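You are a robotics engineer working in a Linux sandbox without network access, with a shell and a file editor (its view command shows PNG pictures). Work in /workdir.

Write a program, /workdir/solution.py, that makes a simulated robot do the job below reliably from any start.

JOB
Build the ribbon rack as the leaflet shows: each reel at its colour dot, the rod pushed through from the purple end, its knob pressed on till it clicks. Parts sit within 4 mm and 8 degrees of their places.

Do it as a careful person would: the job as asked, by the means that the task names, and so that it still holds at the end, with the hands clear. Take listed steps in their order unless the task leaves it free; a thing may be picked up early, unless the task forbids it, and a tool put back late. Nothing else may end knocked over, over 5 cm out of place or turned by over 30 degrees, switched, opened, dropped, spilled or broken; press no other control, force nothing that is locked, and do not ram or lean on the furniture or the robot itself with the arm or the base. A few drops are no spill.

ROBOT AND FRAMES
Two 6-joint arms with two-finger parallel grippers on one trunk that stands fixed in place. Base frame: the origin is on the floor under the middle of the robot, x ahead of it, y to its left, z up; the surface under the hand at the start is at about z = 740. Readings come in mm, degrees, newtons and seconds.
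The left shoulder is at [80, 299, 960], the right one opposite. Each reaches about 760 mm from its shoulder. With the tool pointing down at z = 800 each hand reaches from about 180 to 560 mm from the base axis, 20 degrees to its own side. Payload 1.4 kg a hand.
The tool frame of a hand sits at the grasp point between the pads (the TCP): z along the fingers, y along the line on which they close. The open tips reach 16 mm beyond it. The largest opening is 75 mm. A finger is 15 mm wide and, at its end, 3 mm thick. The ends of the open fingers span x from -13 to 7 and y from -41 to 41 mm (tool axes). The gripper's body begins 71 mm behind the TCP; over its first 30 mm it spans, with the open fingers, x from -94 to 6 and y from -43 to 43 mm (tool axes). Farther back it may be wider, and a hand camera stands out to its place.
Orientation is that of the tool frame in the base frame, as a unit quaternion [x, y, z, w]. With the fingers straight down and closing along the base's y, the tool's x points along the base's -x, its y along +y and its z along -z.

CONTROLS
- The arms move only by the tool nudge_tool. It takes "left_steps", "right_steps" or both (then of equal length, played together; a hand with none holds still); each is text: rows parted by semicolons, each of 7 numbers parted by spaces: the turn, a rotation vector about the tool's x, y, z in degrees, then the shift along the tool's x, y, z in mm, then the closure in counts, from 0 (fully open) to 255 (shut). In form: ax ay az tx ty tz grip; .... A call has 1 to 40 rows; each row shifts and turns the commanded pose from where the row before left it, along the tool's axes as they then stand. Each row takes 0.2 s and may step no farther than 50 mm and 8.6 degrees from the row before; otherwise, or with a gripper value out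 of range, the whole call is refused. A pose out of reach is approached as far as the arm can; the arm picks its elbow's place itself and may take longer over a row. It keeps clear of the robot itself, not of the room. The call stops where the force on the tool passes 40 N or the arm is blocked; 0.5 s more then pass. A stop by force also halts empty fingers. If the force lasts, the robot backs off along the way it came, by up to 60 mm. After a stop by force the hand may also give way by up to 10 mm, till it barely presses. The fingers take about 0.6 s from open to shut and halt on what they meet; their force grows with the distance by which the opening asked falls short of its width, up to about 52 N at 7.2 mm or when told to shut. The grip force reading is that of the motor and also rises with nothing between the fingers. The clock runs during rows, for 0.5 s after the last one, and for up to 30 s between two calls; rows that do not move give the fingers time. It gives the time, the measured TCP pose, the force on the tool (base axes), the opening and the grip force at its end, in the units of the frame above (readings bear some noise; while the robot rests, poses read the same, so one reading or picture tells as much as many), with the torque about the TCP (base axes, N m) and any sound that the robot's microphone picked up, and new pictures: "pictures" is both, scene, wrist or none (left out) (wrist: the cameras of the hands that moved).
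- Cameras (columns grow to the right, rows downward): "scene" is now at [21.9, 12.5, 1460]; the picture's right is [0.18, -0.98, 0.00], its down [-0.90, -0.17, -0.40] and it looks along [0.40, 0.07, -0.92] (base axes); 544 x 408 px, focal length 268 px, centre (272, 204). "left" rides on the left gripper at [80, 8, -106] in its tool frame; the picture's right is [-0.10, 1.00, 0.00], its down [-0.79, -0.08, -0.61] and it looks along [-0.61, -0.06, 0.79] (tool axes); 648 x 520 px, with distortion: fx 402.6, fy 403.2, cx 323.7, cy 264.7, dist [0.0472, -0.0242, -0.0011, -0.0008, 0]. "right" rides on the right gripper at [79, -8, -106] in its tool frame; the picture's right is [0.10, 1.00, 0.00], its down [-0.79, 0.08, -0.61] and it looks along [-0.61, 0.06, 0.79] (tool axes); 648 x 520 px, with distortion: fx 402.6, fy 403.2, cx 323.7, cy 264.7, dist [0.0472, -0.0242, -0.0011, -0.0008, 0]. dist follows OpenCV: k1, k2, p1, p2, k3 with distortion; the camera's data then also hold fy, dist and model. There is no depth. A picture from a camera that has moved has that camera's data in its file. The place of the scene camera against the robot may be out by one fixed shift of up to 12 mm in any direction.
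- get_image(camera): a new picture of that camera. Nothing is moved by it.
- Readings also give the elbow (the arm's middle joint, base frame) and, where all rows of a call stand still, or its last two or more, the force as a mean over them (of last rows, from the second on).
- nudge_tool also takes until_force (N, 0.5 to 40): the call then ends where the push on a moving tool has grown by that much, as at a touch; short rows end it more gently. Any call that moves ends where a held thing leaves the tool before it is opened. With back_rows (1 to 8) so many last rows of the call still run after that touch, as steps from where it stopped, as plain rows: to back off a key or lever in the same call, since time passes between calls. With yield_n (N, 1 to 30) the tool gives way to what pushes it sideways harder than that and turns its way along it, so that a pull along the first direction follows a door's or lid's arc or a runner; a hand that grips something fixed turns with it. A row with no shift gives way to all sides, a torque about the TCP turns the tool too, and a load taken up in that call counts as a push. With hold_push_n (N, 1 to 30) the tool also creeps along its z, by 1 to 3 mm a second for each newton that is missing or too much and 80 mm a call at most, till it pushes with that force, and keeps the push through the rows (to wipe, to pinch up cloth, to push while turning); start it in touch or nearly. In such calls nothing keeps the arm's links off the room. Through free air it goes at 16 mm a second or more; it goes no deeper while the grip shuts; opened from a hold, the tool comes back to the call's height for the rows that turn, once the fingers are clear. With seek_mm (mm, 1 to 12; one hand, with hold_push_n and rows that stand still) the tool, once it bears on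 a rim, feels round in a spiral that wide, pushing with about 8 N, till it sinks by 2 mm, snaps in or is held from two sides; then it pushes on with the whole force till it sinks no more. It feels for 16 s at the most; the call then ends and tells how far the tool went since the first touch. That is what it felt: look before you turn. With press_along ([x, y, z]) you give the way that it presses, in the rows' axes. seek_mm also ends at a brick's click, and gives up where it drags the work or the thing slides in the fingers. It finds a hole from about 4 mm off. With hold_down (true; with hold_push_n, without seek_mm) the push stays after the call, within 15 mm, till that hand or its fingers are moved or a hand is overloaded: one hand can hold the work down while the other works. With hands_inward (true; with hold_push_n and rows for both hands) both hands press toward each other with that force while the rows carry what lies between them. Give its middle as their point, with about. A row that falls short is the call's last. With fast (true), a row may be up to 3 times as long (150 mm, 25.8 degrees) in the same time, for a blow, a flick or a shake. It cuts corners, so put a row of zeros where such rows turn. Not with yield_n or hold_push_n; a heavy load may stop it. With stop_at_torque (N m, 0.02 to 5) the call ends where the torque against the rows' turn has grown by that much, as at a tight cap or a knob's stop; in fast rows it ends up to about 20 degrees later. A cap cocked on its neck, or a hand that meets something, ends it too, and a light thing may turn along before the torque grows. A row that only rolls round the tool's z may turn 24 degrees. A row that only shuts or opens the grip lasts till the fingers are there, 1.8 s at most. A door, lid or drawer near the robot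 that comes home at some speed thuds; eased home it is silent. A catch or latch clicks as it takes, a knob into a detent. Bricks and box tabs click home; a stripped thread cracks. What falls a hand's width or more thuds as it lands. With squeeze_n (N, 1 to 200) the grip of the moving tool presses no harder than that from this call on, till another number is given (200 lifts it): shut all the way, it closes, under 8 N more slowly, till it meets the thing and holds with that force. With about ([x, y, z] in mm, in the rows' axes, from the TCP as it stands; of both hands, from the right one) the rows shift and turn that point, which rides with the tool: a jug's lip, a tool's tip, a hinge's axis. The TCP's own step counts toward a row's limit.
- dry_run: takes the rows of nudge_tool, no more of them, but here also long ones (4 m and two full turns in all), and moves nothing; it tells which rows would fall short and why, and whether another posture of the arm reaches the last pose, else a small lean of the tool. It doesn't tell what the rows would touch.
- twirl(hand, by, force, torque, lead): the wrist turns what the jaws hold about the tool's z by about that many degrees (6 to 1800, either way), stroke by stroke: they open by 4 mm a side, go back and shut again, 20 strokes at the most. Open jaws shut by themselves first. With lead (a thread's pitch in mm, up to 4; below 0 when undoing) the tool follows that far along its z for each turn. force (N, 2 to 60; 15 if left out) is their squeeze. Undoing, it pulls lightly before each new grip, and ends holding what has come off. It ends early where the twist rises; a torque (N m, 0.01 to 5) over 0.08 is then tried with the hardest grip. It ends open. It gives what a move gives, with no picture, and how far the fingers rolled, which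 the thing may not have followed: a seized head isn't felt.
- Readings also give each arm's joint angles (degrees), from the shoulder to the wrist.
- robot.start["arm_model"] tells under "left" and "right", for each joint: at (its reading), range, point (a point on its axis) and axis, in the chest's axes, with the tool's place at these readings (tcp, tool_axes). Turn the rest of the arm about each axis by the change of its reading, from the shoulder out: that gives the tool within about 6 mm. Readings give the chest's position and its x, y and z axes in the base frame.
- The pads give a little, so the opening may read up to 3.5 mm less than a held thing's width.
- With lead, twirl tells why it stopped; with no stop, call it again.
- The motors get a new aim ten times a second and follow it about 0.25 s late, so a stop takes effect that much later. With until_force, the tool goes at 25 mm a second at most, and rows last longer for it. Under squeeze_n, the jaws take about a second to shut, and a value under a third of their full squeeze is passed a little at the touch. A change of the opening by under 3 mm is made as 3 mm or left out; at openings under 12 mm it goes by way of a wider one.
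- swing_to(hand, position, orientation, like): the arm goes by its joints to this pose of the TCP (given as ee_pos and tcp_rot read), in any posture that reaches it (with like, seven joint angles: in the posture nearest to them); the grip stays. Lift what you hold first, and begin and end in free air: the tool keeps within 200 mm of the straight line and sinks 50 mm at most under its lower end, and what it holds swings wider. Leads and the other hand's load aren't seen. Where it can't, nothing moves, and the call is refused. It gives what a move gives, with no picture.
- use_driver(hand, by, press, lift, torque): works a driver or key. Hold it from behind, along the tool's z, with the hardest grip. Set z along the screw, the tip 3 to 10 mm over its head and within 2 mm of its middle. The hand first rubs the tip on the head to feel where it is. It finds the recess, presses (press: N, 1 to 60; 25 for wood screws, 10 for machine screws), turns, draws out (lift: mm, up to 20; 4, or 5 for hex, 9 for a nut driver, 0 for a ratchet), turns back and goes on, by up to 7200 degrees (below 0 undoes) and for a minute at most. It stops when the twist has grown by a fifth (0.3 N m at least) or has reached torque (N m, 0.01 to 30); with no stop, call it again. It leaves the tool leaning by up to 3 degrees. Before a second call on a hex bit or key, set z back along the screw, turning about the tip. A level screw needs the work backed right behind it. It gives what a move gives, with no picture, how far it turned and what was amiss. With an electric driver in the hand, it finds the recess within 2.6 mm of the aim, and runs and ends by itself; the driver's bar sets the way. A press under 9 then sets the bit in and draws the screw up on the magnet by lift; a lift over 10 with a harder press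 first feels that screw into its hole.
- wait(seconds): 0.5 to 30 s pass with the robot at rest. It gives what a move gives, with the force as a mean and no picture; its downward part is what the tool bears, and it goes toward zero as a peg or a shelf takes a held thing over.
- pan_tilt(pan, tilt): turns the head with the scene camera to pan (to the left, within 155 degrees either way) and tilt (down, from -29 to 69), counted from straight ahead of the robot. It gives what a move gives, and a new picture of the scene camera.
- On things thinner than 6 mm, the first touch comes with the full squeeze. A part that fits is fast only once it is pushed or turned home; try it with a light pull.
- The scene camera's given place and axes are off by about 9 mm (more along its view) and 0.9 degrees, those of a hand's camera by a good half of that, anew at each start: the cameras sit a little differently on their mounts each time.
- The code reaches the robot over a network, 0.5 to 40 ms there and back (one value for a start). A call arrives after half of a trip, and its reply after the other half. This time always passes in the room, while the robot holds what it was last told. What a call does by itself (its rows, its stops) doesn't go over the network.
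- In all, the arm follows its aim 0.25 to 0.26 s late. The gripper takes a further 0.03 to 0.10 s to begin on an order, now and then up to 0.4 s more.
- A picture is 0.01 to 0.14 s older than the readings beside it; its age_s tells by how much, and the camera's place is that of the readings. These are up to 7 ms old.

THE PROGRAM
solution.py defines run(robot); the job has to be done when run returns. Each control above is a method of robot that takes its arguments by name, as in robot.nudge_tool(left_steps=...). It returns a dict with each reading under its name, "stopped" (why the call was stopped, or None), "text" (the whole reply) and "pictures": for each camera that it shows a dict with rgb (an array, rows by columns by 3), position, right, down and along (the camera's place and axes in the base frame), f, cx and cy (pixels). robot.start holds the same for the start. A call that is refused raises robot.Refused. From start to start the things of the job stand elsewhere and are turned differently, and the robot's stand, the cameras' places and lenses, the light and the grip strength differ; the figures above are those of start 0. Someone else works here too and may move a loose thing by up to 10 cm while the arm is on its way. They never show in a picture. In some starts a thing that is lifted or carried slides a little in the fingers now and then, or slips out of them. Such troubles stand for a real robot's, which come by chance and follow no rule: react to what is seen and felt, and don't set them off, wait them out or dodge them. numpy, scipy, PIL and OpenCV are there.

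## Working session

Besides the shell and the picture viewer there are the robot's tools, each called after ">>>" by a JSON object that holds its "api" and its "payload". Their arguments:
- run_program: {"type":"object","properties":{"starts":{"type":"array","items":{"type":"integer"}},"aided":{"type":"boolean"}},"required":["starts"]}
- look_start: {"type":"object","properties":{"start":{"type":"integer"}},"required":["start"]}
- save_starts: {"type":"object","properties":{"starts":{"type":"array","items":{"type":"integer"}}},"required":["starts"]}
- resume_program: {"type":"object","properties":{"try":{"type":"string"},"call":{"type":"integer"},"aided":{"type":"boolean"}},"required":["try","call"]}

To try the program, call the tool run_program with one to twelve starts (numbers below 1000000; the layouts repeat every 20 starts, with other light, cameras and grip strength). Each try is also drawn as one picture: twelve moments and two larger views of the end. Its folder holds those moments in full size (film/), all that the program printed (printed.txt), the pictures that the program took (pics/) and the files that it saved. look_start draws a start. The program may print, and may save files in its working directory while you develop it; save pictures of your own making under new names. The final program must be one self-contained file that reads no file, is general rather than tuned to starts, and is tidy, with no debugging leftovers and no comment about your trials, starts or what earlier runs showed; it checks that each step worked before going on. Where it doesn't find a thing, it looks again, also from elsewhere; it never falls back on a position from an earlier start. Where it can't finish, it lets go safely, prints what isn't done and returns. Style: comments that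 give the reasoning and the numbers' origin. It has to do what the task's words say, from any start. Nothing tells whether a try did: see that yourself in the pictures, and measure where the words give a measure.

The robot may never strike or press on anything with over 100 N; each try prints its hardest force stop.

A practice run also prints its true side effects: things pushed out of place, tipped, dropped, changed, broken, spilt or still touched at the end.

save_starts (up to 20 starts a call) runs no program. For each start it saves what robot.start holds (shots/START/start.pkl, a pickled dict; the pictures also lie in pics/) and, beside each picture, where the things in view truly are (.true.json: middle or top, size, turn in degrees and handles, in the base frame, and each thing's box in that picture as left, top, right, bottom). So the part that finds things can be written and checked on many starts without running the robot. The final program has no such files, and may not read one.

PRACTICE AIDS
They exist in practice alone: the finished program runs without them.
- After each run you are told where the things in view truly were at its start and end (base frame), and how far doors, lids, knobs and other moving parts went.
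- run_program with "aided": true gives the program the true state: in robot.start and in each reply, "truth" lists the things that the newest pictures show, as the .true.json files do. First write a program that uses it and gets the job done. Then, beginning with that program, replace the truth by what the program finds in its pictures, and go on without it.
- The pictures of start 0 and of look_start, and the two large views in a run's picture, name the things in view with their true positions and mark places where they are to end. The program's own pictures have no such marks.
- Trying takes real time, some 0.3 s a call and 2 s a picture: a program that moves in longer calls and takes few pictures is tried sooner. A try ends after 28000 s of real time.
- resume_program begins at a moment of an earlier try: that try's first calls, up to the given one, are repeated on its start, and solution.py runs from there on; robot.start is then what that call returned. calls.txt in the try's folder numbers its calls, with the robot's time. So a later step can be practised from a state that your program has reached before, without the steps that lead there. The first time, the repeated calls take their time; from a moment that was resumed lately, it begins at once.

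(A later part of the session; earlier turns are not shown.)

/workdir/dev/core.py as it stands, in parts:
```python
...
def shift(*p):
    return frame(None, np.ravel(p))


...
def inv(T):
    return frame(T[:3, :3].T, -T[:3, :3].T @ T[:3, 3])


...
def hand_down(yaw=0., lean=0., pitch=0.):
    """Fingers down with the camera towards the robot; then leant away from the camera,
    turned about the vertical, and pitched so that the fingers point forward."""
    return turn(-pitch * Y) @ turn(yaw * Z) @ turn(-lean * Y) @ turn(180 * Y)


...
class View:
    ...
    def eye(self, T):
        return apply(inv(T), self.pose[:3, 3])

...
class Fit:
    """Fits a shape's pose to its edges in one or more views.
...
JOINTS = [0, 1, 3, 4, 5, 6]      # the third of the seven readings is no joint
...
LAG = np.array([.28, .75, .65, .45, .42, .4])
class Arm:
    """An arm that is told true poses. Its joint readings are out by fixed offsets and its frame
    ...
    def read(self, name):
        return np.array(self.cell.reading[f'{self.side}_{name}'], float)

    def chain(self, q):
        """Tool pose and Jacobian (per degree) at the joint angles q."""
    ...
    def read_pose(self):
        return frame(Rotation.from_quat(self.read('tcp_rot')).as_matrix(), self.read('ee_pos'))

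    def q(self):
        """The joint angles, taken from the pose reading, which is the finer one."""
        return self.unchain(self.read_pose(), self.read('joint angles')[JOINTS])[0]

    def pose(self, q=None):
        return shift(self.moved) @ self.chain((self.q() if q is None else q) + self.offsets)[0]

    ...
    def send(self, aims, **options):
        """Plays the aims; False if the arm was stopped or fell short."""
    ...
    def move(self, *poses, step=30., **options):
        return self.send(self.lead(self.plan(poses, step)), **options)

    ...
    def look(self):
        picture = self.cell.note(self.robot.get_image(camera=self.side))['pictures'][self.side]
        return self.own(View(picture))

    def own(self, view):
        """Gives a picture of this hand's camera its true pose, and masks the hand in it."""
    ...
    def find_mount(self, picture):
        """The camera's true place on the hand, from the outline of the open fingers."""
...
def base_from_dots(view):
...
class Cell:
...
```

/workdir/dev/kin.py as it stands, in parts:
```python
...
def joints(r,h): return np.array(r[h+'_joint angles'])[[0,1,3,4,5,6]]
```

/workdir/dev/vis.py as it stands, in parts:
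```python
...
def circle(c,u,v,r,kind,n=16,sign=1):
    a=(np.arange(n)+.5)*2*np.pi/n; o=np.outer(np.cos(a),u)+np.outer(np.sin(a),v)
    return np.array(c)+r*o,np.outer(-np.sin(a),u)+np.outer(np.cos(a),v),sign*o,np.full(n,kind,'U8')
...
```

```bash
cd /workdir && cat dev/exp1.py dev/wrap.py dev/v.py
```

```text
def truth(robot,name): return [np.array(t['centre']) for t in robot.start['truth'] if t['name']==name]
def see_base(cell,view):
    """moves the view so that the base is where the cell has it"""
    g=base_from_dots(view)
    fits=[Fit([view],T,base_shape,(5,5,5,1,1,1),(10,5,3,2),prior=cell.base) for T in (cell.base,g) if T is not None]
    fit=max(fits,key=lambda f:f.count)
    log('  base',six(inv(cell.base)@fit.pose),fit.count,round(fit.share,2),fit.error)
    fix=cell.base@inv(fit.pose); view.pose=fix@view.pose
    return fix
def setup(robot):
    cell=Cell(robot); L,R=cell.left,cell.right
    b=truth(robot,'end plate')[0]; cell.base=shift(b[0]+81,b[1]+255,765.5)
    for arm in (L,R): log('mount',arm.find_mount(robot.start['pictures'][arm.side]),six(arm.mount))
    for arm,other in ((L,R),(R,L)):
        other.move(shift(280,330*other.sign,930)@hand_down())
        log('cal',cell.calibrate(arm),arm.offsets,arm.moved)
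    return cell,L,R
def run(robot):
    cell,L,R=setup(robot)
    B=cell.base
    for slot,(x,y),thick in ((5,(19,-305),12),(4,(19,-205),6),(3,(19,-255),6)):
        hole=4.6 if thick==12 else 5.6
        T=shift(B[0,3]+x,B[1,3]+y,764); shape=plate_shape(thick,hole,0); pitch=20
        grasp=shift(0,0,32)@hand_down(pitch=pitch)
        R.move(shift(0,0,70)@T@grasp); R.set_opening(40)
        views=[]
        for d in ((0,25,45),(0,0,30)):
            R.move(shift(d)@T@grasp); v=R.look(); views.append(v)
            f=Fit([v],best_shift(v,T,shape,(8,8,0),(.7,.7,1)),shape,(4,4,2,.5,.5,2),prior=T); log('plate',six(f.pose),f.count,f.share,f.error)
        T=f.pose
        R.move(T@grasp,step=10); R.settle(T@grasp); log('at grasp',gap(T@grasp,R.pose()))
        R.set_opening(0); log('width',R.read('gripper_width'),R.read('grasp_force'),gap(T@grasp,R.pose()))
        held=inv(R.pose())@T
        R.move(shift(0,0,25)@R.pose(),step=5); R.move(shift(0,0,70)@T@grasp)
        spot=B@shift(-20,-75,45)
        R.move(shift(0,0,20)@spot@grasp,spot@grasp)
        L.move(L.viewpoint(spot[:3,3],hand_down(-85,15),320,38))
        vs=[R.look(),L.look()]; fix=see_base(cell,vs[0]); see_base(cell,vs[1]); shape=plate_shape(thick,hole,14)
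        f=Fit(vs,fix@R.pose()@held,shape,(3,1,3,1,3,1)); new=inv(fix@R.pose())@f.pose
        log('held',six(inv(held)@new),'in tool',six(new),f.count,f.share,f.error); held=new
        L.move(shift(0,100,0)@L.pose())
        goal=B@shift(AXIS_X,SLOT_Y[slot],14+4); tip=apply(held,[0,0,-14])
        R.move(shift(0,0,35)@goal@inv(held),shift(0,0,6)@goal@inv(held),step=15)
        for i in range(2):
            fix=see_base(cell,R.look()); W=inv(fix)@goal@inv(held)
            R.settle(W,tip); log('hover',six(inv(goal)@fix@R.pose()@held@shift(0,0,-14))+[0,0,14,0,0,0])
        rel=lambda: six(inv(B@shift(AXIS_X,SLOT_Y[slot],0))@fix@R.pose()@held@shift(0,0,-14))
        for dz in (3,6,9,12):
            R.move(shift(0,0,-dz)@W,step=3); log('down',dz,rel(),R.read('wrist_force'))
        if rel()[2]>-4:
            ok=R.send([R.aim]*3,hold_push_n=8,seek_mm=4,press_along=list((R.pose()[:3,:3].T@-Z).round(3))); log('seek',ok,rel(),R.read('wrist_force'))
        else:
            R.move(shift(0,0,-22)@W,step=3); log('down',rel(),R.read('wrist_force'))
        R.look(); L.look()
        R.set_opening(thick+12); log('open',rel())
        R.move(shift(0,0,70)@R.pose(),step=10); see_base(cell,R.look())
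    log(robot.dry_run(right_steps='0 0 0 0 0 0 0')['text'])

# ======================================================== dev logging (not part of the program)
import pickle as _pk, time as _tm, traceback as _tb
np.set_printoptions(suppress=True, linewidth=220, precision=2)
_LOG = open('log.txt', 'w'); _VIEWS = []; _N = [0]
def log(*a): print(f'[{_N[0]}]', *a, file=_LOG, flush=True)
class _Robot:
    def __init__(s, r): s._r = r; s.start = r.start; s.Refused = r.Refused; s.truth = r.start.get('truth')
    def __getattr__(s, k):
        f = getattr(s._r, k)
        def g(**kw):
            _N[0] += 1
            r = f(**kw)
            if r.get('truth'): s.truth = r['truth']
            extra = [l for l in r.get('text', '').split('\n') if l and not l.startswith(('time', 'left_', 'right_', 'chest', 'head pan', 'left joints allow', 'right joints allow'))]
            if extra or r.get('stopped'): log('  >>', k, r.get('stopped'), '|'.join(extra)[:400])
            return r
        return g
_V0 = View.__init__
def _vinit(s, pic):
    _V0(s, pic); s.n = _N[0]; s.pic = {k: v for k, v in pic.items() if k != 'rgb'}; s.marks = []; _VIEWS.append(s)
View.__init__ = _vinit
_F0 = Fit.__init__
def _finit(s, views, T, shape, *a, **k):
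    _F0(s, views, T, shape, *a, **k)
    for v in views:
        P, e, n, w = find_edges(v, s.pose, shape, 2) if len(shape(v.eye(s.pose))[0]) else ([],) * 4
        if len(P):
            uv = v.project(s.pose, P); v.marks.append((uv, (abs(np.sum((uv - e) * n, 1)) < 1) & (w > .15), s.pose, v.pose.copy()))
Fit.__init__ = _finit
_run = run
def run(robot):
    try: _run(_Robot(robot))
    except Exception: log(_tb.format_exc()); print(_tb.format_exc()[-600:])
    finally:
        _pk.dump([dict(n=v.n, pic=v.pic, rgb=cv2.imencode('.png', v.rgb.astype(np.uint8))[1], pose=v.pose, free=cv2.imencode('.png', v.free)[1], marks=v.marks) for v in _VIEWS], open('views.pkl', 'wb'))
#!/usr/bin/env python3
"""v.py run cols scale n[:x0,y0,x1,y1] ...   montage of logged views with fitted outlines -> pics/a.png"""
import sys,pickle,cv2,numpy as np
sys.path.insert(0,'/workdir/dev')
from bundle import mont
V=pickle.load(open(f'/workdir/runs/{sys.argv[1]}/views.pkl','rb'))
if len(sys.argv)<3: print([v['n'] for v in V]); sys.exit()
cols,sc=int(sys.argv[2]),float(sys.argv[3]); ims=[]
for a in sys.argv[4:]:
    n,*c=a.split(':'); raw=n.endswith('r'); n=n.rstrip('r'); v=min(V[::-1],key=lambda v:abs(v['n']-int(n))) if n[0]!='i' else V[int(n[1:])]
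    im=cv2.imdecode(v['rgb'],1)[...,::-1]; fr=cv2.imdecode(v['free'],0)
    im=cv2.resize((255*(im/255.)**.8).astype(np.uint8),None,fx=sc,fy=sc,interpolation=cv2.INTER_CUBIC if sc>1 else cv2.INTER_AREA)
    if not raw:
        cv2.drawContours(im,[(c_*sc).astype(np.int32) for c_ in cv2.findContours(1-fr,cv2.RETR_LIST,cv2.CHAIN_APPROX_SIMPLE)[0]],-1,(255,200,0),1)
        for uv,good,*_ in v['marks'][-8:]:
            for p,g in zip(uv,good): cv2.circle(im,tuple(np.round(((p+.5)*sc-.5)*16).astype(int)),16,(0,255,0) if g else (255,0,255),-1,cv2.LINE_AA,4)
    if 'dist' in v['pic']: im=im[::-1,::-1]
    if c: x0,y0,x1,y1=[int(int(x)*sc) for x in c[0].split(',')]; im=im[y0:y1,x0:x1]
    im=np.ascontiguousarray(im); cv2.putText(im,str(v['n']),(3,18),0,.6,(0,255,255),2); ims.append(im)
mont(ims,cols,'/workdir/pics/a.png')
```

```bash
cd /workdir && grep -v "get_image" runs/007_start1/log.txt | cut -c1-260 | tail -60; python dev/v.py 007_start1; ls runs/007_start1 runs/007_start1/film
```

```text
[30] plate [ 422.63 -220.64  762.37   -0.19    0.     -1.21] 55 0.8870967741935484 [1.64 0.33 1.48 0.36 0.49 0.58]
[32] plate [ 426.9  -222.86  764.     -0.06   -0.01    0.6 ] 37 0.6851851851851852 [2.01 0.47 1.96 0.44 0.5  1.33]
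[37] at grasp [ 0.22 -0.12 -0.21  0.05  0.48 -0.  ]
[38] width 11.7 51.0 [ 0.44 -0.32  0.18 -0.11  0.36  0.2 ]
[42]   >> nudge_tool None left hand out of reach, approached as far as the arm can: row 15 (row 15: the arm would meet the other arm; short by 12.0 mm and 5.0 degrees)
[44]   base [-1.96  0.57 -1.15 -0.24  0.17  0.03] 272 0.92 [0.15 0.1  0.19 0.13 0.18 0.11]
[44]   base [-0.87 -0.23 -1.13  0.   -0.03 -0.15] 333 0.95 [0.18 0.38 0.53 0.21 0.36 0.12]
[44] held [-1.62  0.5  -1.77 -0.27  0.47 -0.14] in tool [  12.8     0.1    31.08   -0.19 -159.17   -0.51] 69 0.5655737704918032 [0.36 0.33 0.5  0.56 1.1  0.87]
[47]   base [-0.38 -0.89 -1.45 -0.2   0.2  -0.22] 202 0.91 [0.15 0.09 0.16 0.15 0.18 0.12]
[53] hover [ 0.81 -1.01 -0.02 -0.09 -0.08 -0.27]
[54]   base [ 0.1  -1.14 -1.   -0.28  0.08 -0.32] 182 0.85 [0.15 0.1  0.16 0.15 0.17 0.12]
[60] hover [ 1.9   0.4  -0.24  0.08 -0.22 -0.04]
[61] down 3 [-1.39  1.19  0.2   0.2   0.14 -0.02] [0.2 0.2 1.4]
[62] down 6 [ 0.41 -0.39 -0.82  0.18 -0.    0.09] [-1.1  0.2  1. ]
[63] down 9 [-1.08  1.19 -1.61  0.19 -0.   -0.03] [-0.3 -0.3  0.6]
[64] down 12 [  0.22  -0.18 -11.62   0.16  -0.11   0.2 ] [0.1 1.5 0.8]
[65] down [ -1.17   1.18 -12.51   0.15  -0.11   0.2 ] [-2.  -0.3  8.6]
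[68] open [ -2.71  -2.02 -23.38  -0.63   0.28   0.06]
[70]   base [-0.87 -0.41 -0.34 -0.27  0.14 -0.1 ] 173 0.86 [0.2  0.13 0.26 0.2  0.24 0.16]
[74] plate [ 424.39 -120.47  762.8    -0.27    0.02   -0.72] 58 0.9354838709677419 [1.62 0.29 1.54 0.31 0.49 0.41]
[76] plate [ 428.97 -121.83  763.84   -0.04    0.      0.17] 42 0.7777777777777778 [2.96 0.41 1.94 0.44 0.5  1.1 ]
[83] at grasp [-0.07 -0.69 -0.09 -0.23  0.14  0.05]
[84] width 5.6 51.1 [ 0.12 -0.99 -0.09 -0.21  0.14 -0.06]
[88]   >> nudge_tool None left hand out of reach, approached as far as the arm can: row 4 (row 4: the arm would meet the other arm; short by 15.0 mm and 1.0 degrees)
[90]   base [-1.72  0.03 -1.26 -0.28  0.09  0.06] 269 0.9 [0.16 0.1  0.2  0.14 0.19 0.11]
[90]   base [-1.02 -1.19 -1.23  0.13 -0.04 -0.15] 309 0.93 [0.14 0.39 0.51 0.21 0.34 0.11]
[90] held [-2.67  0.81 -2.88 -0.54  1.7  -0.23] in tool [  14.45   -0.3    31.96    0.22 -158.15   -1.1 ] 47 0.373015873015873 [0.46 0.48 0.64 0.87 1.45 0.97]
[93]   base [-1.18  1.   -0.59 -0.19  0.15  0.66] 204 0.8 [0.14 0.08 0.15 0.12 0.18 0.12]
[99] hover [-0.19  0.1   0.03  0.54 -0.41 -0.26]
[100]   base [-0.51  0.17 -0.61 -0.22  0.04  0.48] 221 0.82 [0.12 0.07 0.13 0.11 0.17 0.1 ]
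[103] hover [ 0.46 -0.23 -0.1   0.49 -0.41 -0.22]
[104] down 3 [-3.24 -1.39  0.66 -0.18  0.2   0.36] [-1.8 -0.4  0.3]
[105] down 6 [ 1.47  0.04 -0.52  0.   -0.28 -0.08] [-1.  -1.8  0.9]
[106] down 9 [ 0.99 -1.05 -7.69  0.08 -0.02 -0.41] [ 0.   0.3 -0.3]
[107] down 12 [ 0.16 -0.28 -9.56 -0.16 -0.03  0.25] [-0.2 -0.7 -0.2]
[108] down [ -0.41   0.93 -13.1    0.07  -0.15   0.17] [ 0.6 -0.5  6.7]
[111] open [ -3.38  -1.22 -18.7   -0.15   0.33   0.25]
[113]   base [ 0.09  0.74  0.41 -0.09  0.02  0.52] 187 0.78 [0.18 0.12 0.24 0.16 0.24 0.15]
[117] plate [ 423.8  -170.61  762.56   -0.28    0.01   -0.73] 58 0.9354838709677419 [1.69 0.31 1.59 0.31 0.49 0.41]
[119] plate [ 428.66 -172.48  763.86   -0.07    0.      0.56] 41 0.7592592592592593 [2.91 0.45 1.96 0.44 0.5  1.21]
[122] at grasp [-0.03  0.37  0.24  0.04  0.3   0.04]
[123] width 5.6 51.4 [-0.12  0.26  0.34 -0.09  0.3   0.14]
[127]   >> nudge_tool None left hand out of reach, approached as far as the arm can: row 4 (row 4: the arm would meet the other arm; short by 14.0 mm and 0.0 degrees)
[129]   base [-1.03  0.35 -1.12 -0.28  0.16  0.63] 243 0.82 [0.16 0.11 0.2  0.15 0.2  0.12]
[129]   base [-0.39 -0.51 -1.48  0.3   0.17  0.38] 304 0.9 [0.12 0.42 0.52 0.24 0.4  0.11]
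[129] held [-1.07  0.03 -1.86 -0.06 -0.67  0.01] in tool [  12.74    0.24   31.02   -0.25 -160.37   -0.17] 35 0.28225806451612906 [0.48 0.46 0.65 0.84 1.53 0.96]
[132]   base [ 0.76 13.94 -0.44  0.12  0.12  1.1 ] 217 0.79 [0.12 0.07 0.15 0.13 0.19 0.11]
[138] hover [ -5.13 -25.77   6.22  -4.76   1.09  -0.33]
[139]   base [ 2.67 24.24 -0.33  0.29  0.12  0.73] 221 0.79 [0.11 0.07 0.14 0.12 0.18 0.11]
[145] hover [ -5.26 -26.59   6.67  -5.06   1.07  -0.11]
[146] down 3 [ -5.47 -26.49   9.56  -5.17   0.85  -0.24] [-2.4 -7.7  8.1]
[147] down 6 [ -5.17 -26.33   9.36  -5.08   0.37  -0.22] [-1.2 -4.1 11.4]
[148] down 9 [ -4.97 -26.35   9.32  -5.1    0.14  -0.22] [-0.1 -4.2 12.5]
[149] down 12 [ -4.97 -26.35   9.03  -5.09   0.14  -0.22] [-1.8 -4.6 12.3]
[150]   >> nudge_tool None right hand out of reach, approached as far as the arm can: row 3 (row 3: the arm would meet the robot's body; short by 0.0 mm and 0.0 degrees)|the right tool went since the first touch: [-0.6, 0.3, -0.1]
[150] seek False [ -5.39 -26.02   9.67  -5.07  -0.21  -0.56] [ 0.6 -3.3 10.2]
[153] open [ -9.81 -16.69  -7.18  -3.37   1.35  -0.52]
[155]   base [ 4.05 40.67 -0.4   0.    0.19 -0.31] 265 0.83 [0.12 0.07 0.17 0.13 0.18 0.09]
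[156]   >> dry_run None every row is in reach
[156] every row is in reach
[0, 0, 3, 5, 7, 9, 11, 13, 16, 18, 20, 22, 24, 26, 30, 32, 43, 44, 47, 54, 66, 67, 70, 74, 76, 89, 90, 93, 100, 109, 110, 113, 117, 119, 128, 129, 132, 139, 151, 152, 155]
runs/007_start1:
calls.txt
film
film.png
log.txt
pics
printed.txt
solution.py
views.pkl

runs/007_start1/film:
00_0s.png
01_12s.png
02_28s.png
03_39s.png
04_55s.png
05_66s.png
06_83s.png
07_94s.png
08_112s.png
09_126s.png
10_150s.png
11_173s.png
```

View /workdir/start0/pics/000_scene.png

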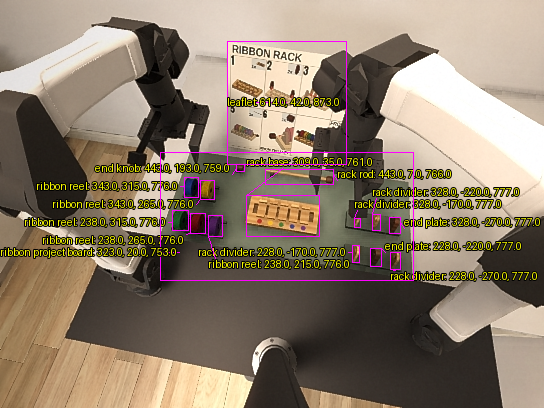

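```bash
cd /workdir && python dev/v.py 007_start1 3 0.7 128 129 132 139 151 152
```

```text
(no output)
```

View /workdir/pics/a.png

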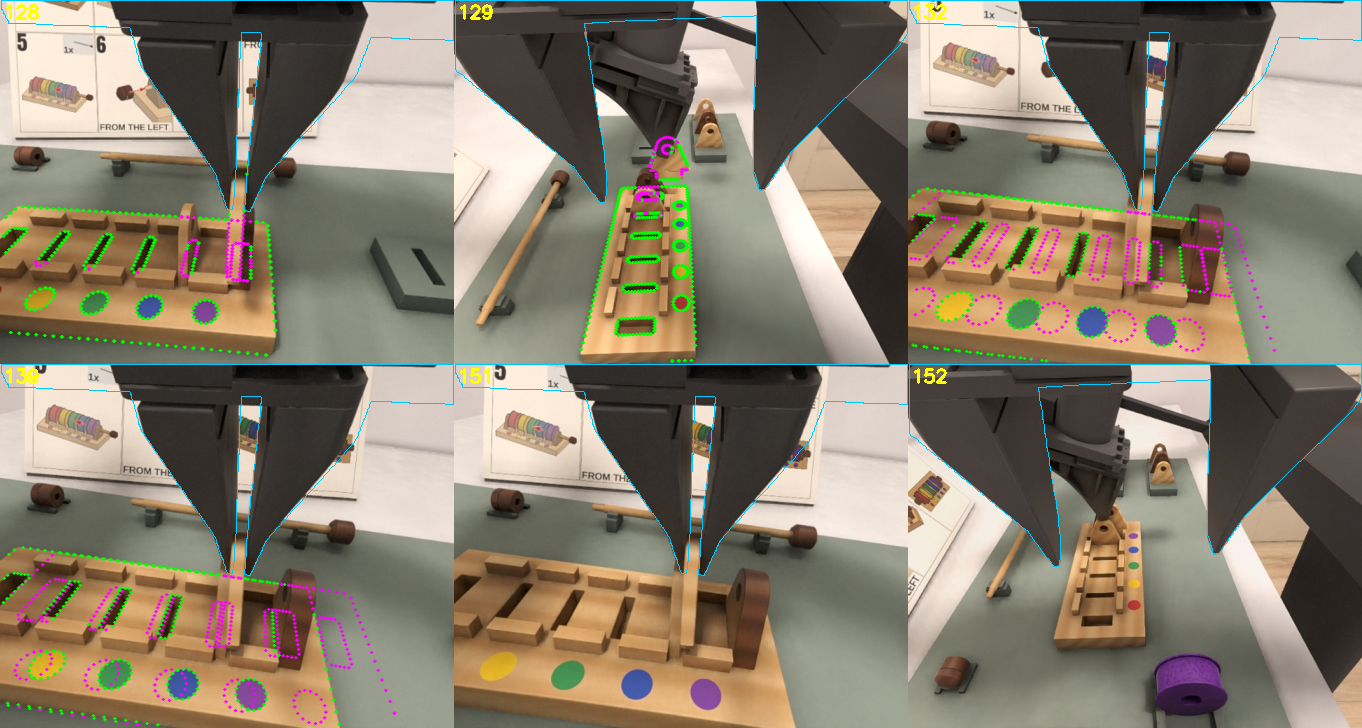

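```bash
cd /workdir && python dev/v.py 007_start1 4 4 44r:265,180,350,300 44:265,180,350,300 90r:265,180,350,300 90:265,180,350,300; ls runs/00[2-6]*/ | tr '\n' ' '
```

```text
runs/002_start0/: calls.txt film film.png pics printed.txt solution.py  runs/003_start0/: calls.txt film film.png log.pkl pics printed.txt solution.py  runs/004_start0/: calls.txt film film.png log.pkl pics printed.txt solution.py  runs/005_start0/: calls.txt film film.png log.pkl pics printed.txt solution.py  runs/006_start0/: calls.txt film film.png log.pkl pics printed.txt solution.py  runs/006_start1/: calls.txt film film.png log.pkl pics printed.txt solution.py  runs/006_start3/: calls.txt film film.png log.pkl pics printed.txt solution.py 
```

View /workdir/pics/a.png

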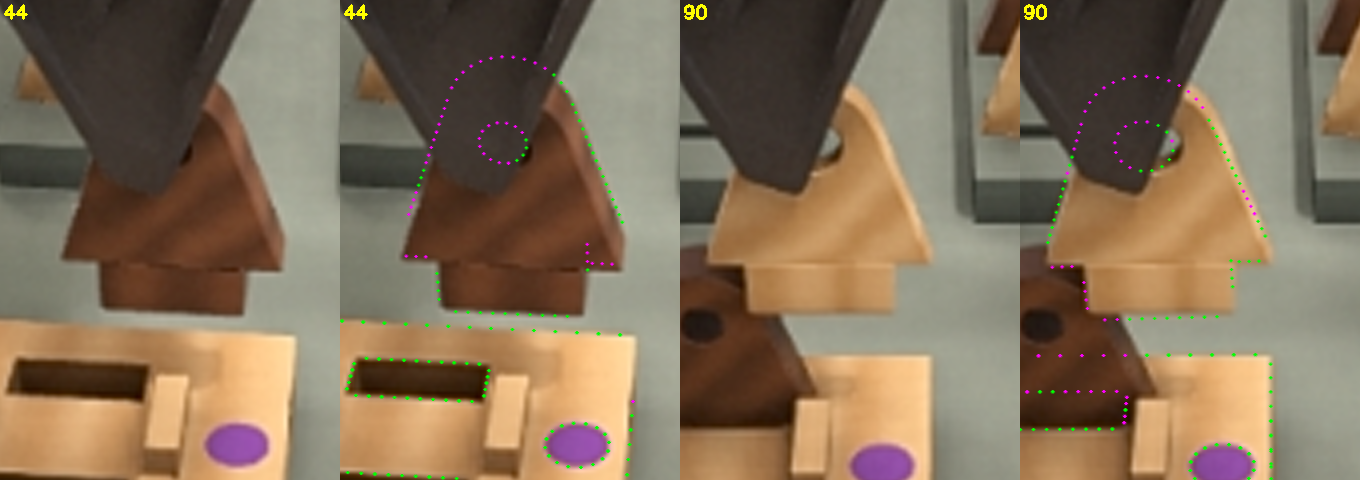

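```bash
cd /workdir && python - <<'E'
s=open('dev/wrap.py').read()
s=s.replace("'left joints allow', 'right joints allow'))]","'left joints allow', 'right joints allow', 'taken'))]")
s=s.replace("_run = run\n","""_JL = []
_S0 = Arm.send
def _send(s, aims, **o):
    q0, a0 = s.q(), s.aim.copy(); r = _S0(s, aims, **o)
    _JL.append(dict(n=_N[0], side=s.side, q0=q0, a0=a0, aims=np.array(aims), q=s.q(), ok=r, o=o, W=np.r_[s.read('wrist_force'), s.read('ft_torque')], J=s.chain(s.q())[1], t=s.cell.reading['time']))
    return r
Arm.send = _send
_run = run
""")
s+="        _pk.dump(_JL, open('joints.pkl', 'wb'))\n"
open('dev/wrap.py','w').write(s)
E
cat > dev/exp2.py <<'E'
def run(robot):
    cell=Cell(robot); L,R=cell.left,cell.right
    rng=np.random.default_rng(1)
    L.move(shift(280,330,930)@hand_down())
    R.move(shift(420,-60,900)@hand_down(pitch=20))
    a0=R.aim.copy()
    # all joints: staircase up and down
    for step,n in ((.1,22),(-.1,30),(.25,12),(-.25,12),(.6,6),(-.6,6)):
        for i in range(n): R.send([R.aim+step])
    # random steps
    for i in range(80):
        R.send([np.clip(R.aim+rng.normal(0,.6,6)*(rng.random(6)<.6),a0-3,a0+3)])
    # decaying dither onto random aims
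    for i in range(25):
        a=a0+rng.normal(0,1,6)
        R.send([a+s*k*LAG for k,s in zip(np.repeat([2,1.6,1.2,.9,.6,.3],2),np.tile([1,1,-1,-1],3))]+[a])
    # slow straight runs
    for i in range(25):
        a=R.aim.copy(); d=(a0+rng.normal(0,2,6))-a
        R.send([a+d*s for s in np.arange(1,11)/10])
E
cat dev/core.py dev/exp2.py dev/wrap.py > solution.py; grep -n "get_image" runs/007_start1/log.txt | head -2
```

```text
3:[3]   >> get_image None taken
4:[5]   >> get_image None taken
```

>>> {"api": "run_program", "payload": {"starts": [1,4]}}

```text
start 1: the program ran to its end; ended at 272 s after 220 calls; force stops 0; side effects: none; picture: runs/008_start1/film.png
truly, at the start (base frame, mm): rack divider middle [328.0, -120.0, 777.0], turned -90.0 degrees; end plate middle [328.0, -170.0, 777.0], turned -90.0 degrees; rack divider middle [328.0, -220.0, 777.0], turned -90.0 degrees; rack divider middle [428.0, -170.0, 777.0], turned -90.0 degrees; end plate middle [428.0, -220.0, 777.0], turned -90.0 degrees; ribbon reel middle [338.0, 315.0, 776.0], turned 179.0 degrees; ribbon reel middle [443.0, 315.0, 776.0], turned 178.0 degrees; ribbon reel middle [338.0, 365.0, 776.0], turned 179.0 degrees; ribbon reel middle [443.0, 365.0, 776.0], turned 178.0 degrees; ribbon reel middle [338.0, 265.0, 776.0], turned 178.0 degrees; rack rod middle [543.0, 57.0, 766.0], turned 0.0 degrees; end knob middle [543.0, 243.0, 759.0], turned -93.0 degrees; rack base middle [409.0, 85.0, 761.0], turned -90.0 degrees; ribbon project board middle [423.0, 70.0, 753.0], turned -90.0 degrees
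truly, at the end (base frame, mm): rack divider middle [328.0, -120.0, 777.0], turned -90.0 degrees; end plate middle [328.0, -170.0, 777.0], turned -90.0 degrees; rack divider middle [328.0, -220.0, 777.0], turned -90.0 degrees; rack divider middle [428.0, -120.0, 777.0], turned -90.0 degrees; rack divider middle [428.0, -170.0, 777.0], turned -90.0 degrees; end plate middle [428.0, -220.0, 777.0], turned -90.0 degrees; ribbon reel middle [338.0, 315.0, 776.0], turned 179.0 degrees; ribbon reel middle [443.0, 315.0, 776.0], turned 178.0 degrees; ribbon reel middle [338.0, 365.0, 776.0], turned 179.0 degrees; ribbon reel middle [443.0, 365.0, 776.0], turned 178.0 degrees; ribbon reel middle [338.0, 265.0, 776.0], turned 178.0 degrees; rack rod middle [543.0, 57.0, 766.0], turned 0.0 degrees; end knob middle [543.0, 243.0, 759.0], turned -93.0 degrees; ribbon project board middle [423.0, 70.0, 753.0], turned -90.0 degrees; rack base middle [409.0, 85.0, 761.0], turned -90.0 degrees; leaflet middle [742.0, 126.0, 873.0], turned -81.0 degrees

start 4: the program ran to its end; ended at 268 s after 220 calls; force stops 0; side effects: none; picture: runs/008_start4/film.png
truly, at the start (base frame, mm): rack divider middle [328.0, -170.0, 777.0], turned -90.0 degrees; end plate middle [328.0, -220.0, 777.0], turned -90.0 degrees; rack divider middle [328.0, -270.0, 777.0], turned -90.0 degrees; rack divider middle [428.0, -170.0, 777.0], turned -90.0 degrees; rack divider middle [428.0, -220.0, 777.0], turned -90.0 degrees; end plate middle [428.0, -270.0, 777.0], turned -90.0 degrees; ribbon reel middle [338.0, 265.0, 776.0], turned 179.0 degrees; ribbon reel middle [443.0, 265.0, 776.0], turned 178.0 degrees; ribbon reel middle [338.0, 315.0, 776.0], turned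 179.0 degrees; ribbon reel middle [443.0, 315.0, 776.0], turned 178.0 degrees; ribbon reel middle [338.0, 215.0, 776.0], turned 178.0 degrees; rack rod middle [543.0, 7.0, 766.0], turned 0.0 degrees; end knob middle [543.0, 193.0, 759.0], turned -93.0 degrees; rack base middle [409.0, 35.0, 761.0], turned -90.0 degrees; ribbon project board middle [423.0, 20.0, 753.0], turned -90.0 degrees; leaflet middle [741.0, 105.0, 873.0], turned -88.0 degrees
truly, at the end (base frame, mm): rack divider middle [328.0, -170.0, 777.0], turned -90.0 degrees; end plate middle [328.0, -220.0, 777.0], turned -90.0 degrees; rack divider middle [328.0, -270.0, 777.0], turned -90.0 degrees; rack divider middle [428.0, -170.0, 777.0], turned -90.0 degrees; rack divider middle [428.0, -220.0, 777.0], turned -90.0 degrees; end plate middle [428.0, -270.0, 777.0], turned -90.0 degrees; ribbon reel middle [338.0, 265.0, 776.0], turned 179.0 degrees; ribbon reel middle [443.0, 265.0, 776.0], turned 178.0 degrees; ribbon reel middle [338.0, 315.0, 776.0], turned 179.0 degrees; ribbon reel middle [443.0, 315.0, 776.0], turned 178.0 degrees; ribbon reel middle [338.0, 215.0, 776.0], turned 178.0 degrees; rack rod middle [543.0, 7.0, 766.0], turned 0.0 degrees; end knob middle [543.0, 193.0, 759.0], turned -93.0 degrees; ribbon project board middle [423.0, 20.0, 753.0], turned -90.0 degrees; rack base middle [409.0, 35.0, 761.0], turned -90.0 degrees; leaflet middle [741.0, 105.0, 873.0], turned -88.0 degrees
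```

```bash
cd /workdir && cat > dev/t20.py <<'E'
import pickle,numpy as np,sys
import matplotlib; matplotlib.use('Agg'); import matplotlib.pyplot as plt
np.set_printoptions(suppress=True,precision=3,linewidth=200)
fig,ax=plt.subplots(2,6,figsize=(18,7))
for r,run in enumerate(['008_start1','008_start4']):
    L=[l for l in pickle.load(open(f'runs/{run}/joints.pkl','rb')) if l['side']=='right'][1:]
    lag=np.array([l['aims'][-1]-l['q'] for l in L]); q=np.array([l['q'] for l in L]); a=np.array([l['aims'][-1] for l in L])
    tau=np.array([np.r_[l['W'][:3]/1000*180/np.pi,l['W'][3:]]@l['J'] for l in L])
    for j in range(6):
        A=np.c_[lag[:,j],np.ones(len(L))]; c=np.linalg.lstsq(A,tau[:,j],rcond=None)[0]
        print(run,j,'Nm/deg',c,'res',np.std(A@c-tau[:,j]).round(3),'tau sd',tau[:,j].std().round(3),'| dither',lag[168:193,j].mean().round(2),lag[168:193,j].std().round(2))
        ax[r,j].plot(a[:88,j]-a[0,j],q[:88,j]-a[0,j],'.-',ms=3,lw=.5); ax[r,j].grid()
plt.tight_layout(); plt.savefig('pics/a.png',dpi=80)
E
python dev/t20.py
```

```text
Traceback (most recent call last):
  File "/workdir/dev/t20.py", line 2, in <module>
    import matplotlib; matplotlib.use('Agg'); import matplotlib.pyplot as plt
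    ^^^^^^^^^^^^^^^^^
ModuleNotFoundError: No module named 'matplotlib'
```

```bash
cd /workdir && cat > dev/plot.py <<'E'
import cv2,numpy as np
def plot(panels,cols,path='/workdir/pics/a.png',w=260,h=220):
    """panels: list of (title,[(x,y,style),...])"""
    ims=[]; C=[(200,0,0),(0,0,220),(0,150,0),(160,0,160),(0,140,200),(0,0,0)]
    for title,ser in panels:
        im=np.full((h,w,3),255,np.uint8); xs=np.concatenate([s[0] for s in ser]); ys=np.concatenate([s[1] for s in ser])
        x0,x1,y0,y1=xs.min(),xs.max()+1e-9,ys.min(),ys.max()+1e-9
        f=lambda x,y: np.c_[8+(np.asarray(x)-x0)/(x1-x0)*(w-16),h-18-(np.asarray(y)-y0)/(y1-y0)*(h-40)].astype(np.int32)
        cv2.polylines(im,[f([x0,x1],[0,0]),f([0,0],[y0,y1])],False,(200,200,200))
        for (x,y,st),c in zip(ser,C*9):
            p=f(x,y)
            if '-' in st: cv2.polylines(im,[p],False,c,1,cv2.LINE_AA)
            if '.' in st: [cv2.circle(im,tuple(map(int,k)),1,c,-1) for k in p]
        cv2.putText(im,f'{title} y {y0:.2f}..{y1:.2f}',(4,12),0,.4,(0,0,0)); cv2.putText(im,f'x {x0:.2f}..{x1:.2f}',(4,h-4),0,.4,(0,0,0)); cv2.rectangle(im,(0,0),(w-1,h-1),(120,120,120)); ims.append(im)
    while len(ims)%cols: ims.append(np.full((h,w,3),255,np.uint8))
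    cv2.imwrite(path,np.vstack([np.hstack(ims[i:i+cols]) for i in range(0,len(ims),cols)]))
E
cat > dev/t20.py <<'E'
import pickle,numpy as np,sys
from plot import plot
np.set_printoptions(suppress=True,precision=3,linewidth=200)
P=[]
for r,run in enumerate(['008_start1','008_start4']):
    L=[l for l in pickle.load(open(f'runs/{run}/joints.pkl','rb')) if l['side']=='right'][1:]
    lag=np.array([l['aims'][-1]-l['q'] for l in L]); q=np.array([l['q'] for l in L]); a=np.array([l['aims'][-1] for l in L])
    tau=np.array([np.r_[l['W'][:3]/1000*180/np.pi,l['W'][3:]]@l['J'] for l in L])
    for j in range(6):
        A=np.c_[lag[:,j],np.ones(len(L))]; c=np.linalg.lstsq(A,tau[:,j],rcond=None)[0]
        print(run,j,'Nm/deg',c,'res',np.std(A@c-tau[:,j]).round(3),'tau sd',tau[:,j].std().round(3),'| dither',lag[168:193,j].mean().round(2),lag[168:193,j].std().round(2))
        P.append((f'j{j}',[(a[:88,j]-a[0,j],q[:88,j]-a[0,j],'.-')]))
plot(P,6)
E
python dev/t20.py
```

```text
008_start1 0 Nm/deg [-0.283 -0.009] res 0.231 tau sd 0.242 | dither 0.04 0.12
008_start1 1 Nm/deg [-0.069  0.034] res 0.259 tau sd 0.262 | dither -0.01 0.22
008_start1 2 Nm/deg [-0.259 -0.025] res 0.35 tau sd 0.362 | dither -0.42 0.25
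008_start1 3 Nm/deg [-0.079  0.049] res 0.24 tau sd 0.241 | dither 0.38 0.17
008_start1 4 Nm/deg [0.042 0.001] res 0.094 tau sd 0.095 | dither -0.02 0.13
008_start1 5 Nm/deg [-0.03  -0.002] res 0.037 tau sd 0.038 | dither 0.07 0.12
008_start4 0 Nm/deg [-0.161  0.029] res 0.209 tau sd 0.213 | dither 0.05 0.1
008_start4 1 Nm/deg [-0.089  0.023] res 0.238 tau sd 0.245 | dither -0.22 0.19
008_start4 2 Nm/deg [-0.382 -0.009] res 0.295 tau sd 0.326 | dither -0.14 0.29
008_start4 3 Nm/deg [0.014 0.024] res 0.224 tau sd 0.224 | dither 0.16 0.21
008_start4 4 Nm/deg [-0.009 -0.016] res 0.085 tau sd 0.085 | dither 0.02 0.09
008_start4 5 Nm/deg [-0.016  0.002] res 0.034 tau sd 0.034 | dither 0.16 0.13
```

View /workdir/pics/a.png

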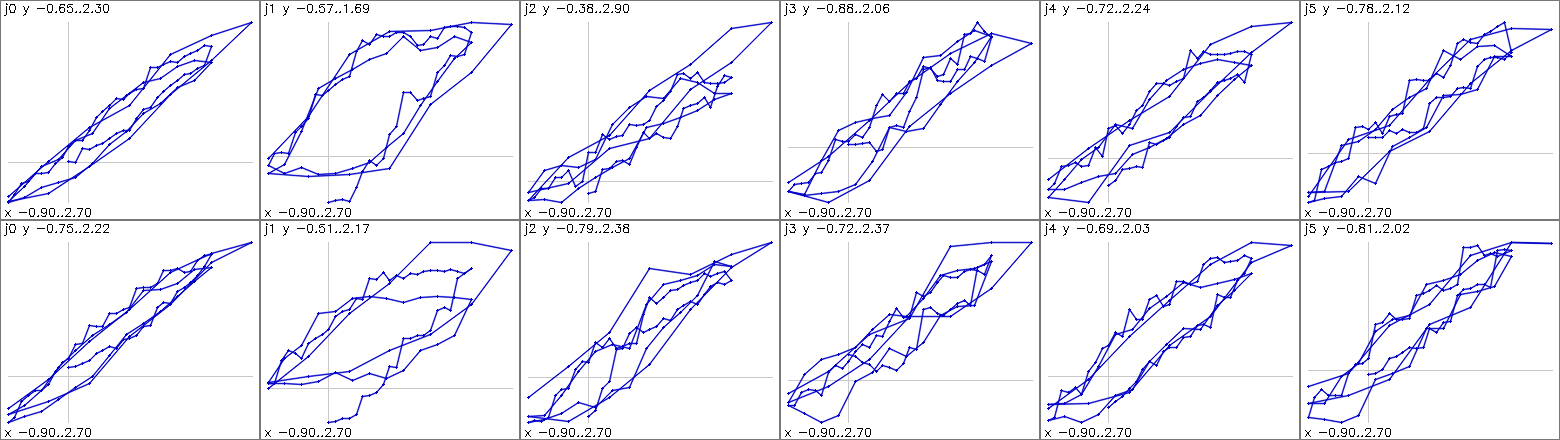

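```bash
cd /workdir && cat > dev/t21.py <<'E'
import pickle,numpy as np,sys
from plot import plot
np.set_printoptions(suppress=True,precision=2,linewidth=200)
D=[];C=[]
for r,run in enumerate(['008_start1','008_start4']):
    L=[l for l in pickle.load(open(f'runs/{run}/joints.pkl','rb')) if l['side']=='right'][1:]
    q=np.array([l['q'] for l in L]); a=np.array([l['aims'][-1] for l in L])
    for lo,hi in ((12,22),(38,52)):
        d=np.diff(q[lo:hi]-a[lo:hi],axis=0); D.append(d); C.append(d@L[lo]['J'].T)
    if r==0: print(np.c_[q[36:52]-a[36:52],(q[36:52]-a[36:52])@L[36]['J'].T])
D=np.vstack(D);C=np.vstack(C)
print(D.std(0));print(np.corrcoef(D.T));print(C.std(0)); print('lag1',[round(np.corrcoef(D[1:,j],D[:-1,j])[0,1],2) for j in range(6)])
E
python dev/t21.py; sed -n 1,12p runs/008_start1/calls.txt | cut -c1-250; cat runs/004_start0/solution.py | head -60
```

```text
[[ 0.33  0.81  0.43  0.16  0.49  0.58 -3.89 -1.15 -7.54 -1.03  0.82 -0.33]
 [ 0.34  0.95  0.33  0.37  0.36  0.15 -4.63 -1.45 -8.2  -1.21  1.13  0.12]
 [ 0.33  0.92  0.41  0.29  0.39  0.22 -4.57 -1.55 -8.27 -1.19  1.08  0.04]
 [ 0.22  0.71  0.45  0.03  0.25  0.29 -3.41 -1.12 -6.97 -0.81  0.81 -0.11]
 [ 0.16  0.76  0.65 -0.03  0.21  0.12 -3.96 -2.01 -8.23 -0.93  1.    0.  ]
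 [ 0.25  0.8   0.41  0.12  0.44  0.39 -3.48 -1.48 -7.43 -1.01  0.82 -0.21]
 [ 0.27  0.83  0.53  0.1   0.48  0.39 -3.92 -1.86 -8.11 -1.12  0.89 -0.21]
 [ 0.17  0.87  0.1   0.2   0.12  0.53 -2.65 -0.38 -6.59 -0.62  0.85 -0.36]
 [ 0.17  0.98  0.1   0.34  0.37  0.62 -2.88 -1.35 -7.36 -0.94  0.91 -0.5 ]
 [ 0.13  0.77  0.5   0.09  0.18  0.23 -3.62 -1.92 -7.67 -0.87  1.   -0.13]
 [ 0.21  0.78  0.46 -0.    0.27  0.27 -3.35 -1.26 -7.52 -0.86  0.84 -0.1 ]
 [ 0.32  0.8   0.56  0.09  0.43  0.36 -4.27 -1.45 -8.1  -1.08  0.91 -0.11]
 [ 0.28  0.64  0.47  0.04  0.48  0.38 -3.26 -1.23 -6.51 -0.93  0.63 -0.18]
 [ 0.34  0.76  0.57  0.11  0.57  0.44 -4.2  -1.62 -7.77 -1.16  0.82 -0.2 ]
 [ 0.27  0.83  0.51  0.2   0.38  0.04 -4.35 -2.04 -8.09 -1.19  1.04  0.15]
 [ 0.25  0.79  0.54  0.18  0.39  0.12 -4.26 -2.16 -7.95 -1.16  1.    0.05]]
[0.09 0.13 0.16 0.16 0.17 0.18]
[[ 1.    0.29  0.17  0.11  0.79  0.4 ]
 [ 0.29  1.   -0.36  0.85  0.45  0.41]
 [ 0.17 -0.36  1.   -0.44  0.02 -0.13]
 [ 0.11  0.85 -0.44  1.    0.33  0.42]
 [ 0.79  0.45  0.02  0.33  1.    0.44]
 [ 0.4   0.41 -0.13  0.42  0.44  1.  ]]
[0.78 0.59 0.93 0.22 0.18 0.16]
lag1 [np.float64(-0.27), np.float64(-0.26), np.float64(-0.29), np.float64(-0.25), np.float64(-0.47), np.float64(-0.19)]
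1 1.2 s nudge_tool
2 3.0 s nudge_tool
3 3.8 s nudge_tool
4 4.5 s nudge_tool
5 5.2 s nudge_tool
6 6.0 s nudge_tool
7 6.7 s nudge_tool
8 7.5 s nudge_tool
9 8.2 s nudge_tool
10 8.9 s nudge_tool
11 9.7 s nudge_tool
12 10.4 s nudge_tool
import numpy as np, cv2, time
from scipy.spatial.transform import Rotation as Rot

def pose(r, h):
    return np.array(r[h+'_ee_pos'], float), Rot.from_quat(r[h+'_tcp_rot']).as_matrix()
DOWN = np.diag([-1., 1., -1.])
def rows_to(p0, R0, p1, R1, grip, step=40., astep=8.):
    rv = Rot.from_matrix(R0.T @ R1).as_rotvec()
    n = int(max(1, np.ceil(np.linalg.norm(p1-p0)/step), np.ceil(np.degrees(np.linalg.norm(rv))/astep)))
    out = []; R = R0
    for i in range(n):
        d = R.T @ ((p1-p0)/n)
        out.append(' '.join(f'{v:.3f}' for v in [*np.degrees(rv/n), *d]) + f' {grip}')
        R = R @ Rot.from_rotvec(rv/n).as_matrix()
    return out
def Ry(a): return Rot.from_euler('y', a, degrees=True).as_matrix()
def Rz(a): return Rot.from_euler('z', a, degrees=True).as_matrix()
def Rx(a): return Rot.from_euler('x', a, degrees=True).as_matrix()
import numpy as np
from scipy.spatial.transform import Rotation as Rot
class Kin:
    def __init__(s, start, h):
        m=start['arm_model'][h]; idx=[0,1,3,4,5,6]
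        C=np.array(start['chest axes']).T; c=np.array(start['chest position'])
        s.at=np.array(m['at'])[idx]; s.rng=np.array(m['range'])[idx]
        s.pt=np.array(m['point'])[idx]@C.T+c; s.ax=np.array(m['axis'])[idx]@C.T
        s.ax/=np.linalg.norm(s.ax,axis=1)[:,None]
        s.p=C@np.array(m['tcp'])+c; s.R=Rot.from_matrix(C@np.array(m['tool_axes']).T).as_matrix()
    def fk(s,q,jac=False):
        R=np.eye(3); t=np.zeros(3); A=[];P=[]
        for i in range(6):
            A.append(R@s.ax[i]); P.append(R@s.pt[i]+t)
            Ri=Rot.from_rotvec(s.ax[i]*np.radians(q[i]-s.at[i])).as_matrix()
            t=t+R@(s.pt[i]-Ri@s.pt[i]); R=R@Ri
        p=R@s.p+t; Rt=R@s.R
        if not jac: return p,Rt
        A=np.array(A);P=np.array(P)
        J=np.vstack([np.cross(A,p-P).T*np.pi/180, A.T])
        return p,Rt,J
    def ik(s,p,R,q):
        q=np.array(q,float)
        for i in range(30):
            p0,R0,J=s.fk(q,True)
            e=np.r_[p-p0,np.degrees(Rot.from_matrix(R@R0.T).as_rotvec())]
            d=np.linalg.solve(J.T@J+1e-4*np.eye(6),J.T@e)
            q+=d*min(1,20/np.abs(d).max()) if np.abs(d).max()>0 else 0
            if np.abs(d).max()<1e-4: break
        return q
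def joints(r,h): return np.array(r[h+'_joint angles'])[[0,1,3,4,5,6]]
import pickle
def run(robot):
    r = robot.start
    log=[]
    cmd={h:pose(r,h) for h in ('left','right')}
    K={h:Kin(r,h) for h in cmd}
    def go(h, p, R, pics='none', grip=0, tag=''):
        nonlocal r
        p0, R0 = cmd[h]
        p=np.array(p,float)
        r = robot.nudge_tool(**{h+'_steps': ';'.join(rows_to(p0, R0, p, R, grip))}, pictures=pics)
```

```bash
cd /workdir && python - <<'E'
s=open('dev/wrap.py').read()
s=s.replace("J=s.chain(s.q())[1],","J=s.chain(s.q())[1], jr=s.read('joint angles')[JOINTS], el=s.read('elbow'), T=s.read_pose(),")
s=s.replace("if extra or r.get('stopped'):","if k != 'get_image' and (extra or r.get('stopped')):")
open('dev/wrap.py','w').write(s)
E
cat > dev/exp2.py <<'E'
def run(robot):
    cell=Cell(robot); L,R=cell.left,cell.right
    b=[np.array(t['centre']) for t in robot.start['truth'] if t['name']=='end plate'][0]; cell.base=shift(b[0]+81,b[1]+255,765.5)
    R.find_mount(robot.start['pictures']['right'])
    L.move(shift(280,330,930)@hand_down())
    R.move(shift(420,60,850)@hand_down(pitch=10))
    T=None
    for step,n in ((.3,4),(.06,14),(0,3),(-.15,12)):
        for i in range(n):
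            R.send([R.aim+step*np.array([1,-1,1,1,1,1])]); v=R.look(); v.pose=np.eye(4)
            if T is None:
                w=R.own(v); T=Fit([w],base_from_dots(w),base_shape,(20,20,20,5,5,5),(20,12,6,3,2)).pose; T=inv(w.pose)@T; v.pose=np.eye(4)
            else: T=inv(R.pose()@R.mount)@last@T
            f=Fit([v],T,base_shape,(20,20,20,5,5,5),(6,3,2,2)); T=f.pose; last=R.pose()@R.mount
            _JL[-1]['vis']=inv(T)@inv(R.mount); _JL[-1]['cam']=v.pic; _JL[-1]['share']=f.share
    print(robot.wait(seconds=.5)['text'])
E
cat dev/core.py dev/exp2.py dev/wrap.py > solution.py
```

```text
(no output)
```

>>> {"api": "run_program", "payload": {"starts": [1], "aided": true}}

```text
start 1: the program ran to its end; ended at 35 s after 69 calls; force stops 0; side effects: none; picture: runs/009_start1/film.png
truly, at the start (base frame, mm): rack divider middle [328.0, -120.0, 777.0], turned -90.0 degrees; end plate middle [328.0, -170.0, 777.0], turned -90.0 degrees; rack divider middle [328.0, -220.0, 777.0], turned -90.0 degrees; rack divider middle [428.0, -170.0, 777.0], turned -90.0 degrees; end plate middle [428.0, -220.0, 777.0], turned -90.0 degrees; ribbon reel middle [338.0, 315.0, 776.0], turned 179.0 degrees; ribbon reel middle [443.0, 315.0, 776.0], turned 178.0 degrees; ribbon reel middle [338.0, 365.0, 776.0], turned 179.0 degrees; ribbon reel middle [443.0, 365.0, 776.0], turned 178.0 degrees; ribbon reel middle [338.0, 265.0, 776.0], turned 178.0 degrees; rack rod middle [543.0, 57.0, 766.0], turned 0.0 degrees; end knob middle [543.0, 243.0, 759.0], turned -93.0 degrees; rack base middle [409.0, 85.0, 761.0], turned -90.0 degrees; ribbon project board middle [423.0, 70.0, 753.0], turned -90.0 degrees
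truly, at the end (base frame, mm): rack divider middle [328.0, -120.0, 777.0], turned -90.0 degrees; rack divider middle [428.0, -120.0, 777.0], turned -90.0 degrees; ribbon reel middle [338.0, 315.0, 776.0], turned 179.0 degrees; ribbon reel middle [443.0, 315.0, 776.0], turned 178.0 degrees; ribbon reel middle [338.0, 365.0, 776.0], turned 179.0 degrees; ribbon reel middle [443.0, 365.0, 776.0], turned 178.0 degrees; ribbon reel middle [338.0, 265.0, 776.0], turned 178.0 degrees; rack rod middle [543.0, 57.0, 766.0], turned 0.0 degrees; end knob middle [543.0, 243.0, 759.0], turned -93.0 degrees; rack base middle [409.0, 85.0, 761.0], turned -90.0 degrees; ribbon project board middle [423.0, 70.0, 753.0], turned -90.0 degrees; leaflet middle [742.0, 126.0, 873.0], turned -81.0 degrees
time: 34.6
left_ee_pos: [278.0, 331.0, 928.2]
left_tcp_rot: [0.002, 1.0, 0.0, -0.006]
left_wrist_force: [0.1, 0.3, 0.8]
left_mean force: [-0.16, -0.06, 0.22]
left_ft_torque: [-0.01, 0.01, 0.02]
left_gripper_width: 75.0
left_grasp_force: 0.1
left_joint angles: [-6.6, 0.2, 0.0, 116.4, 64.1, 90.1, -6.9]
left_elbow: [81.0, 302.1, 1223.8]
right_ee_pos: [418.6, 57.0, 850.5]
right_tcp_rot: [0.002, 0.996, -0.01, 0.087]
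right_wrist_force: [-0.8, -1.9, -0.3]
right_mean force: [-1.11, -0.71, -0.13]
right_ft_torque: [-0.01, -0.03, -0.02]
right_gripper_width: 75.0
right_grasp_force: 0.0
right_joint angles: [44.0, 64.7, 0.0, 33.9, 74.9, 97.7, 43.8]
right_elbow: [246.0, -119.9, 1073.0]
chest position: [0.0, -0.0, 959.9]
chest axes: [[1.0, 0.0, 0.0], [0.0, 1.0, 0.0], [0.0, 0.0, 1.0]]
head pan, tilt: [6.8, 60.7]
```

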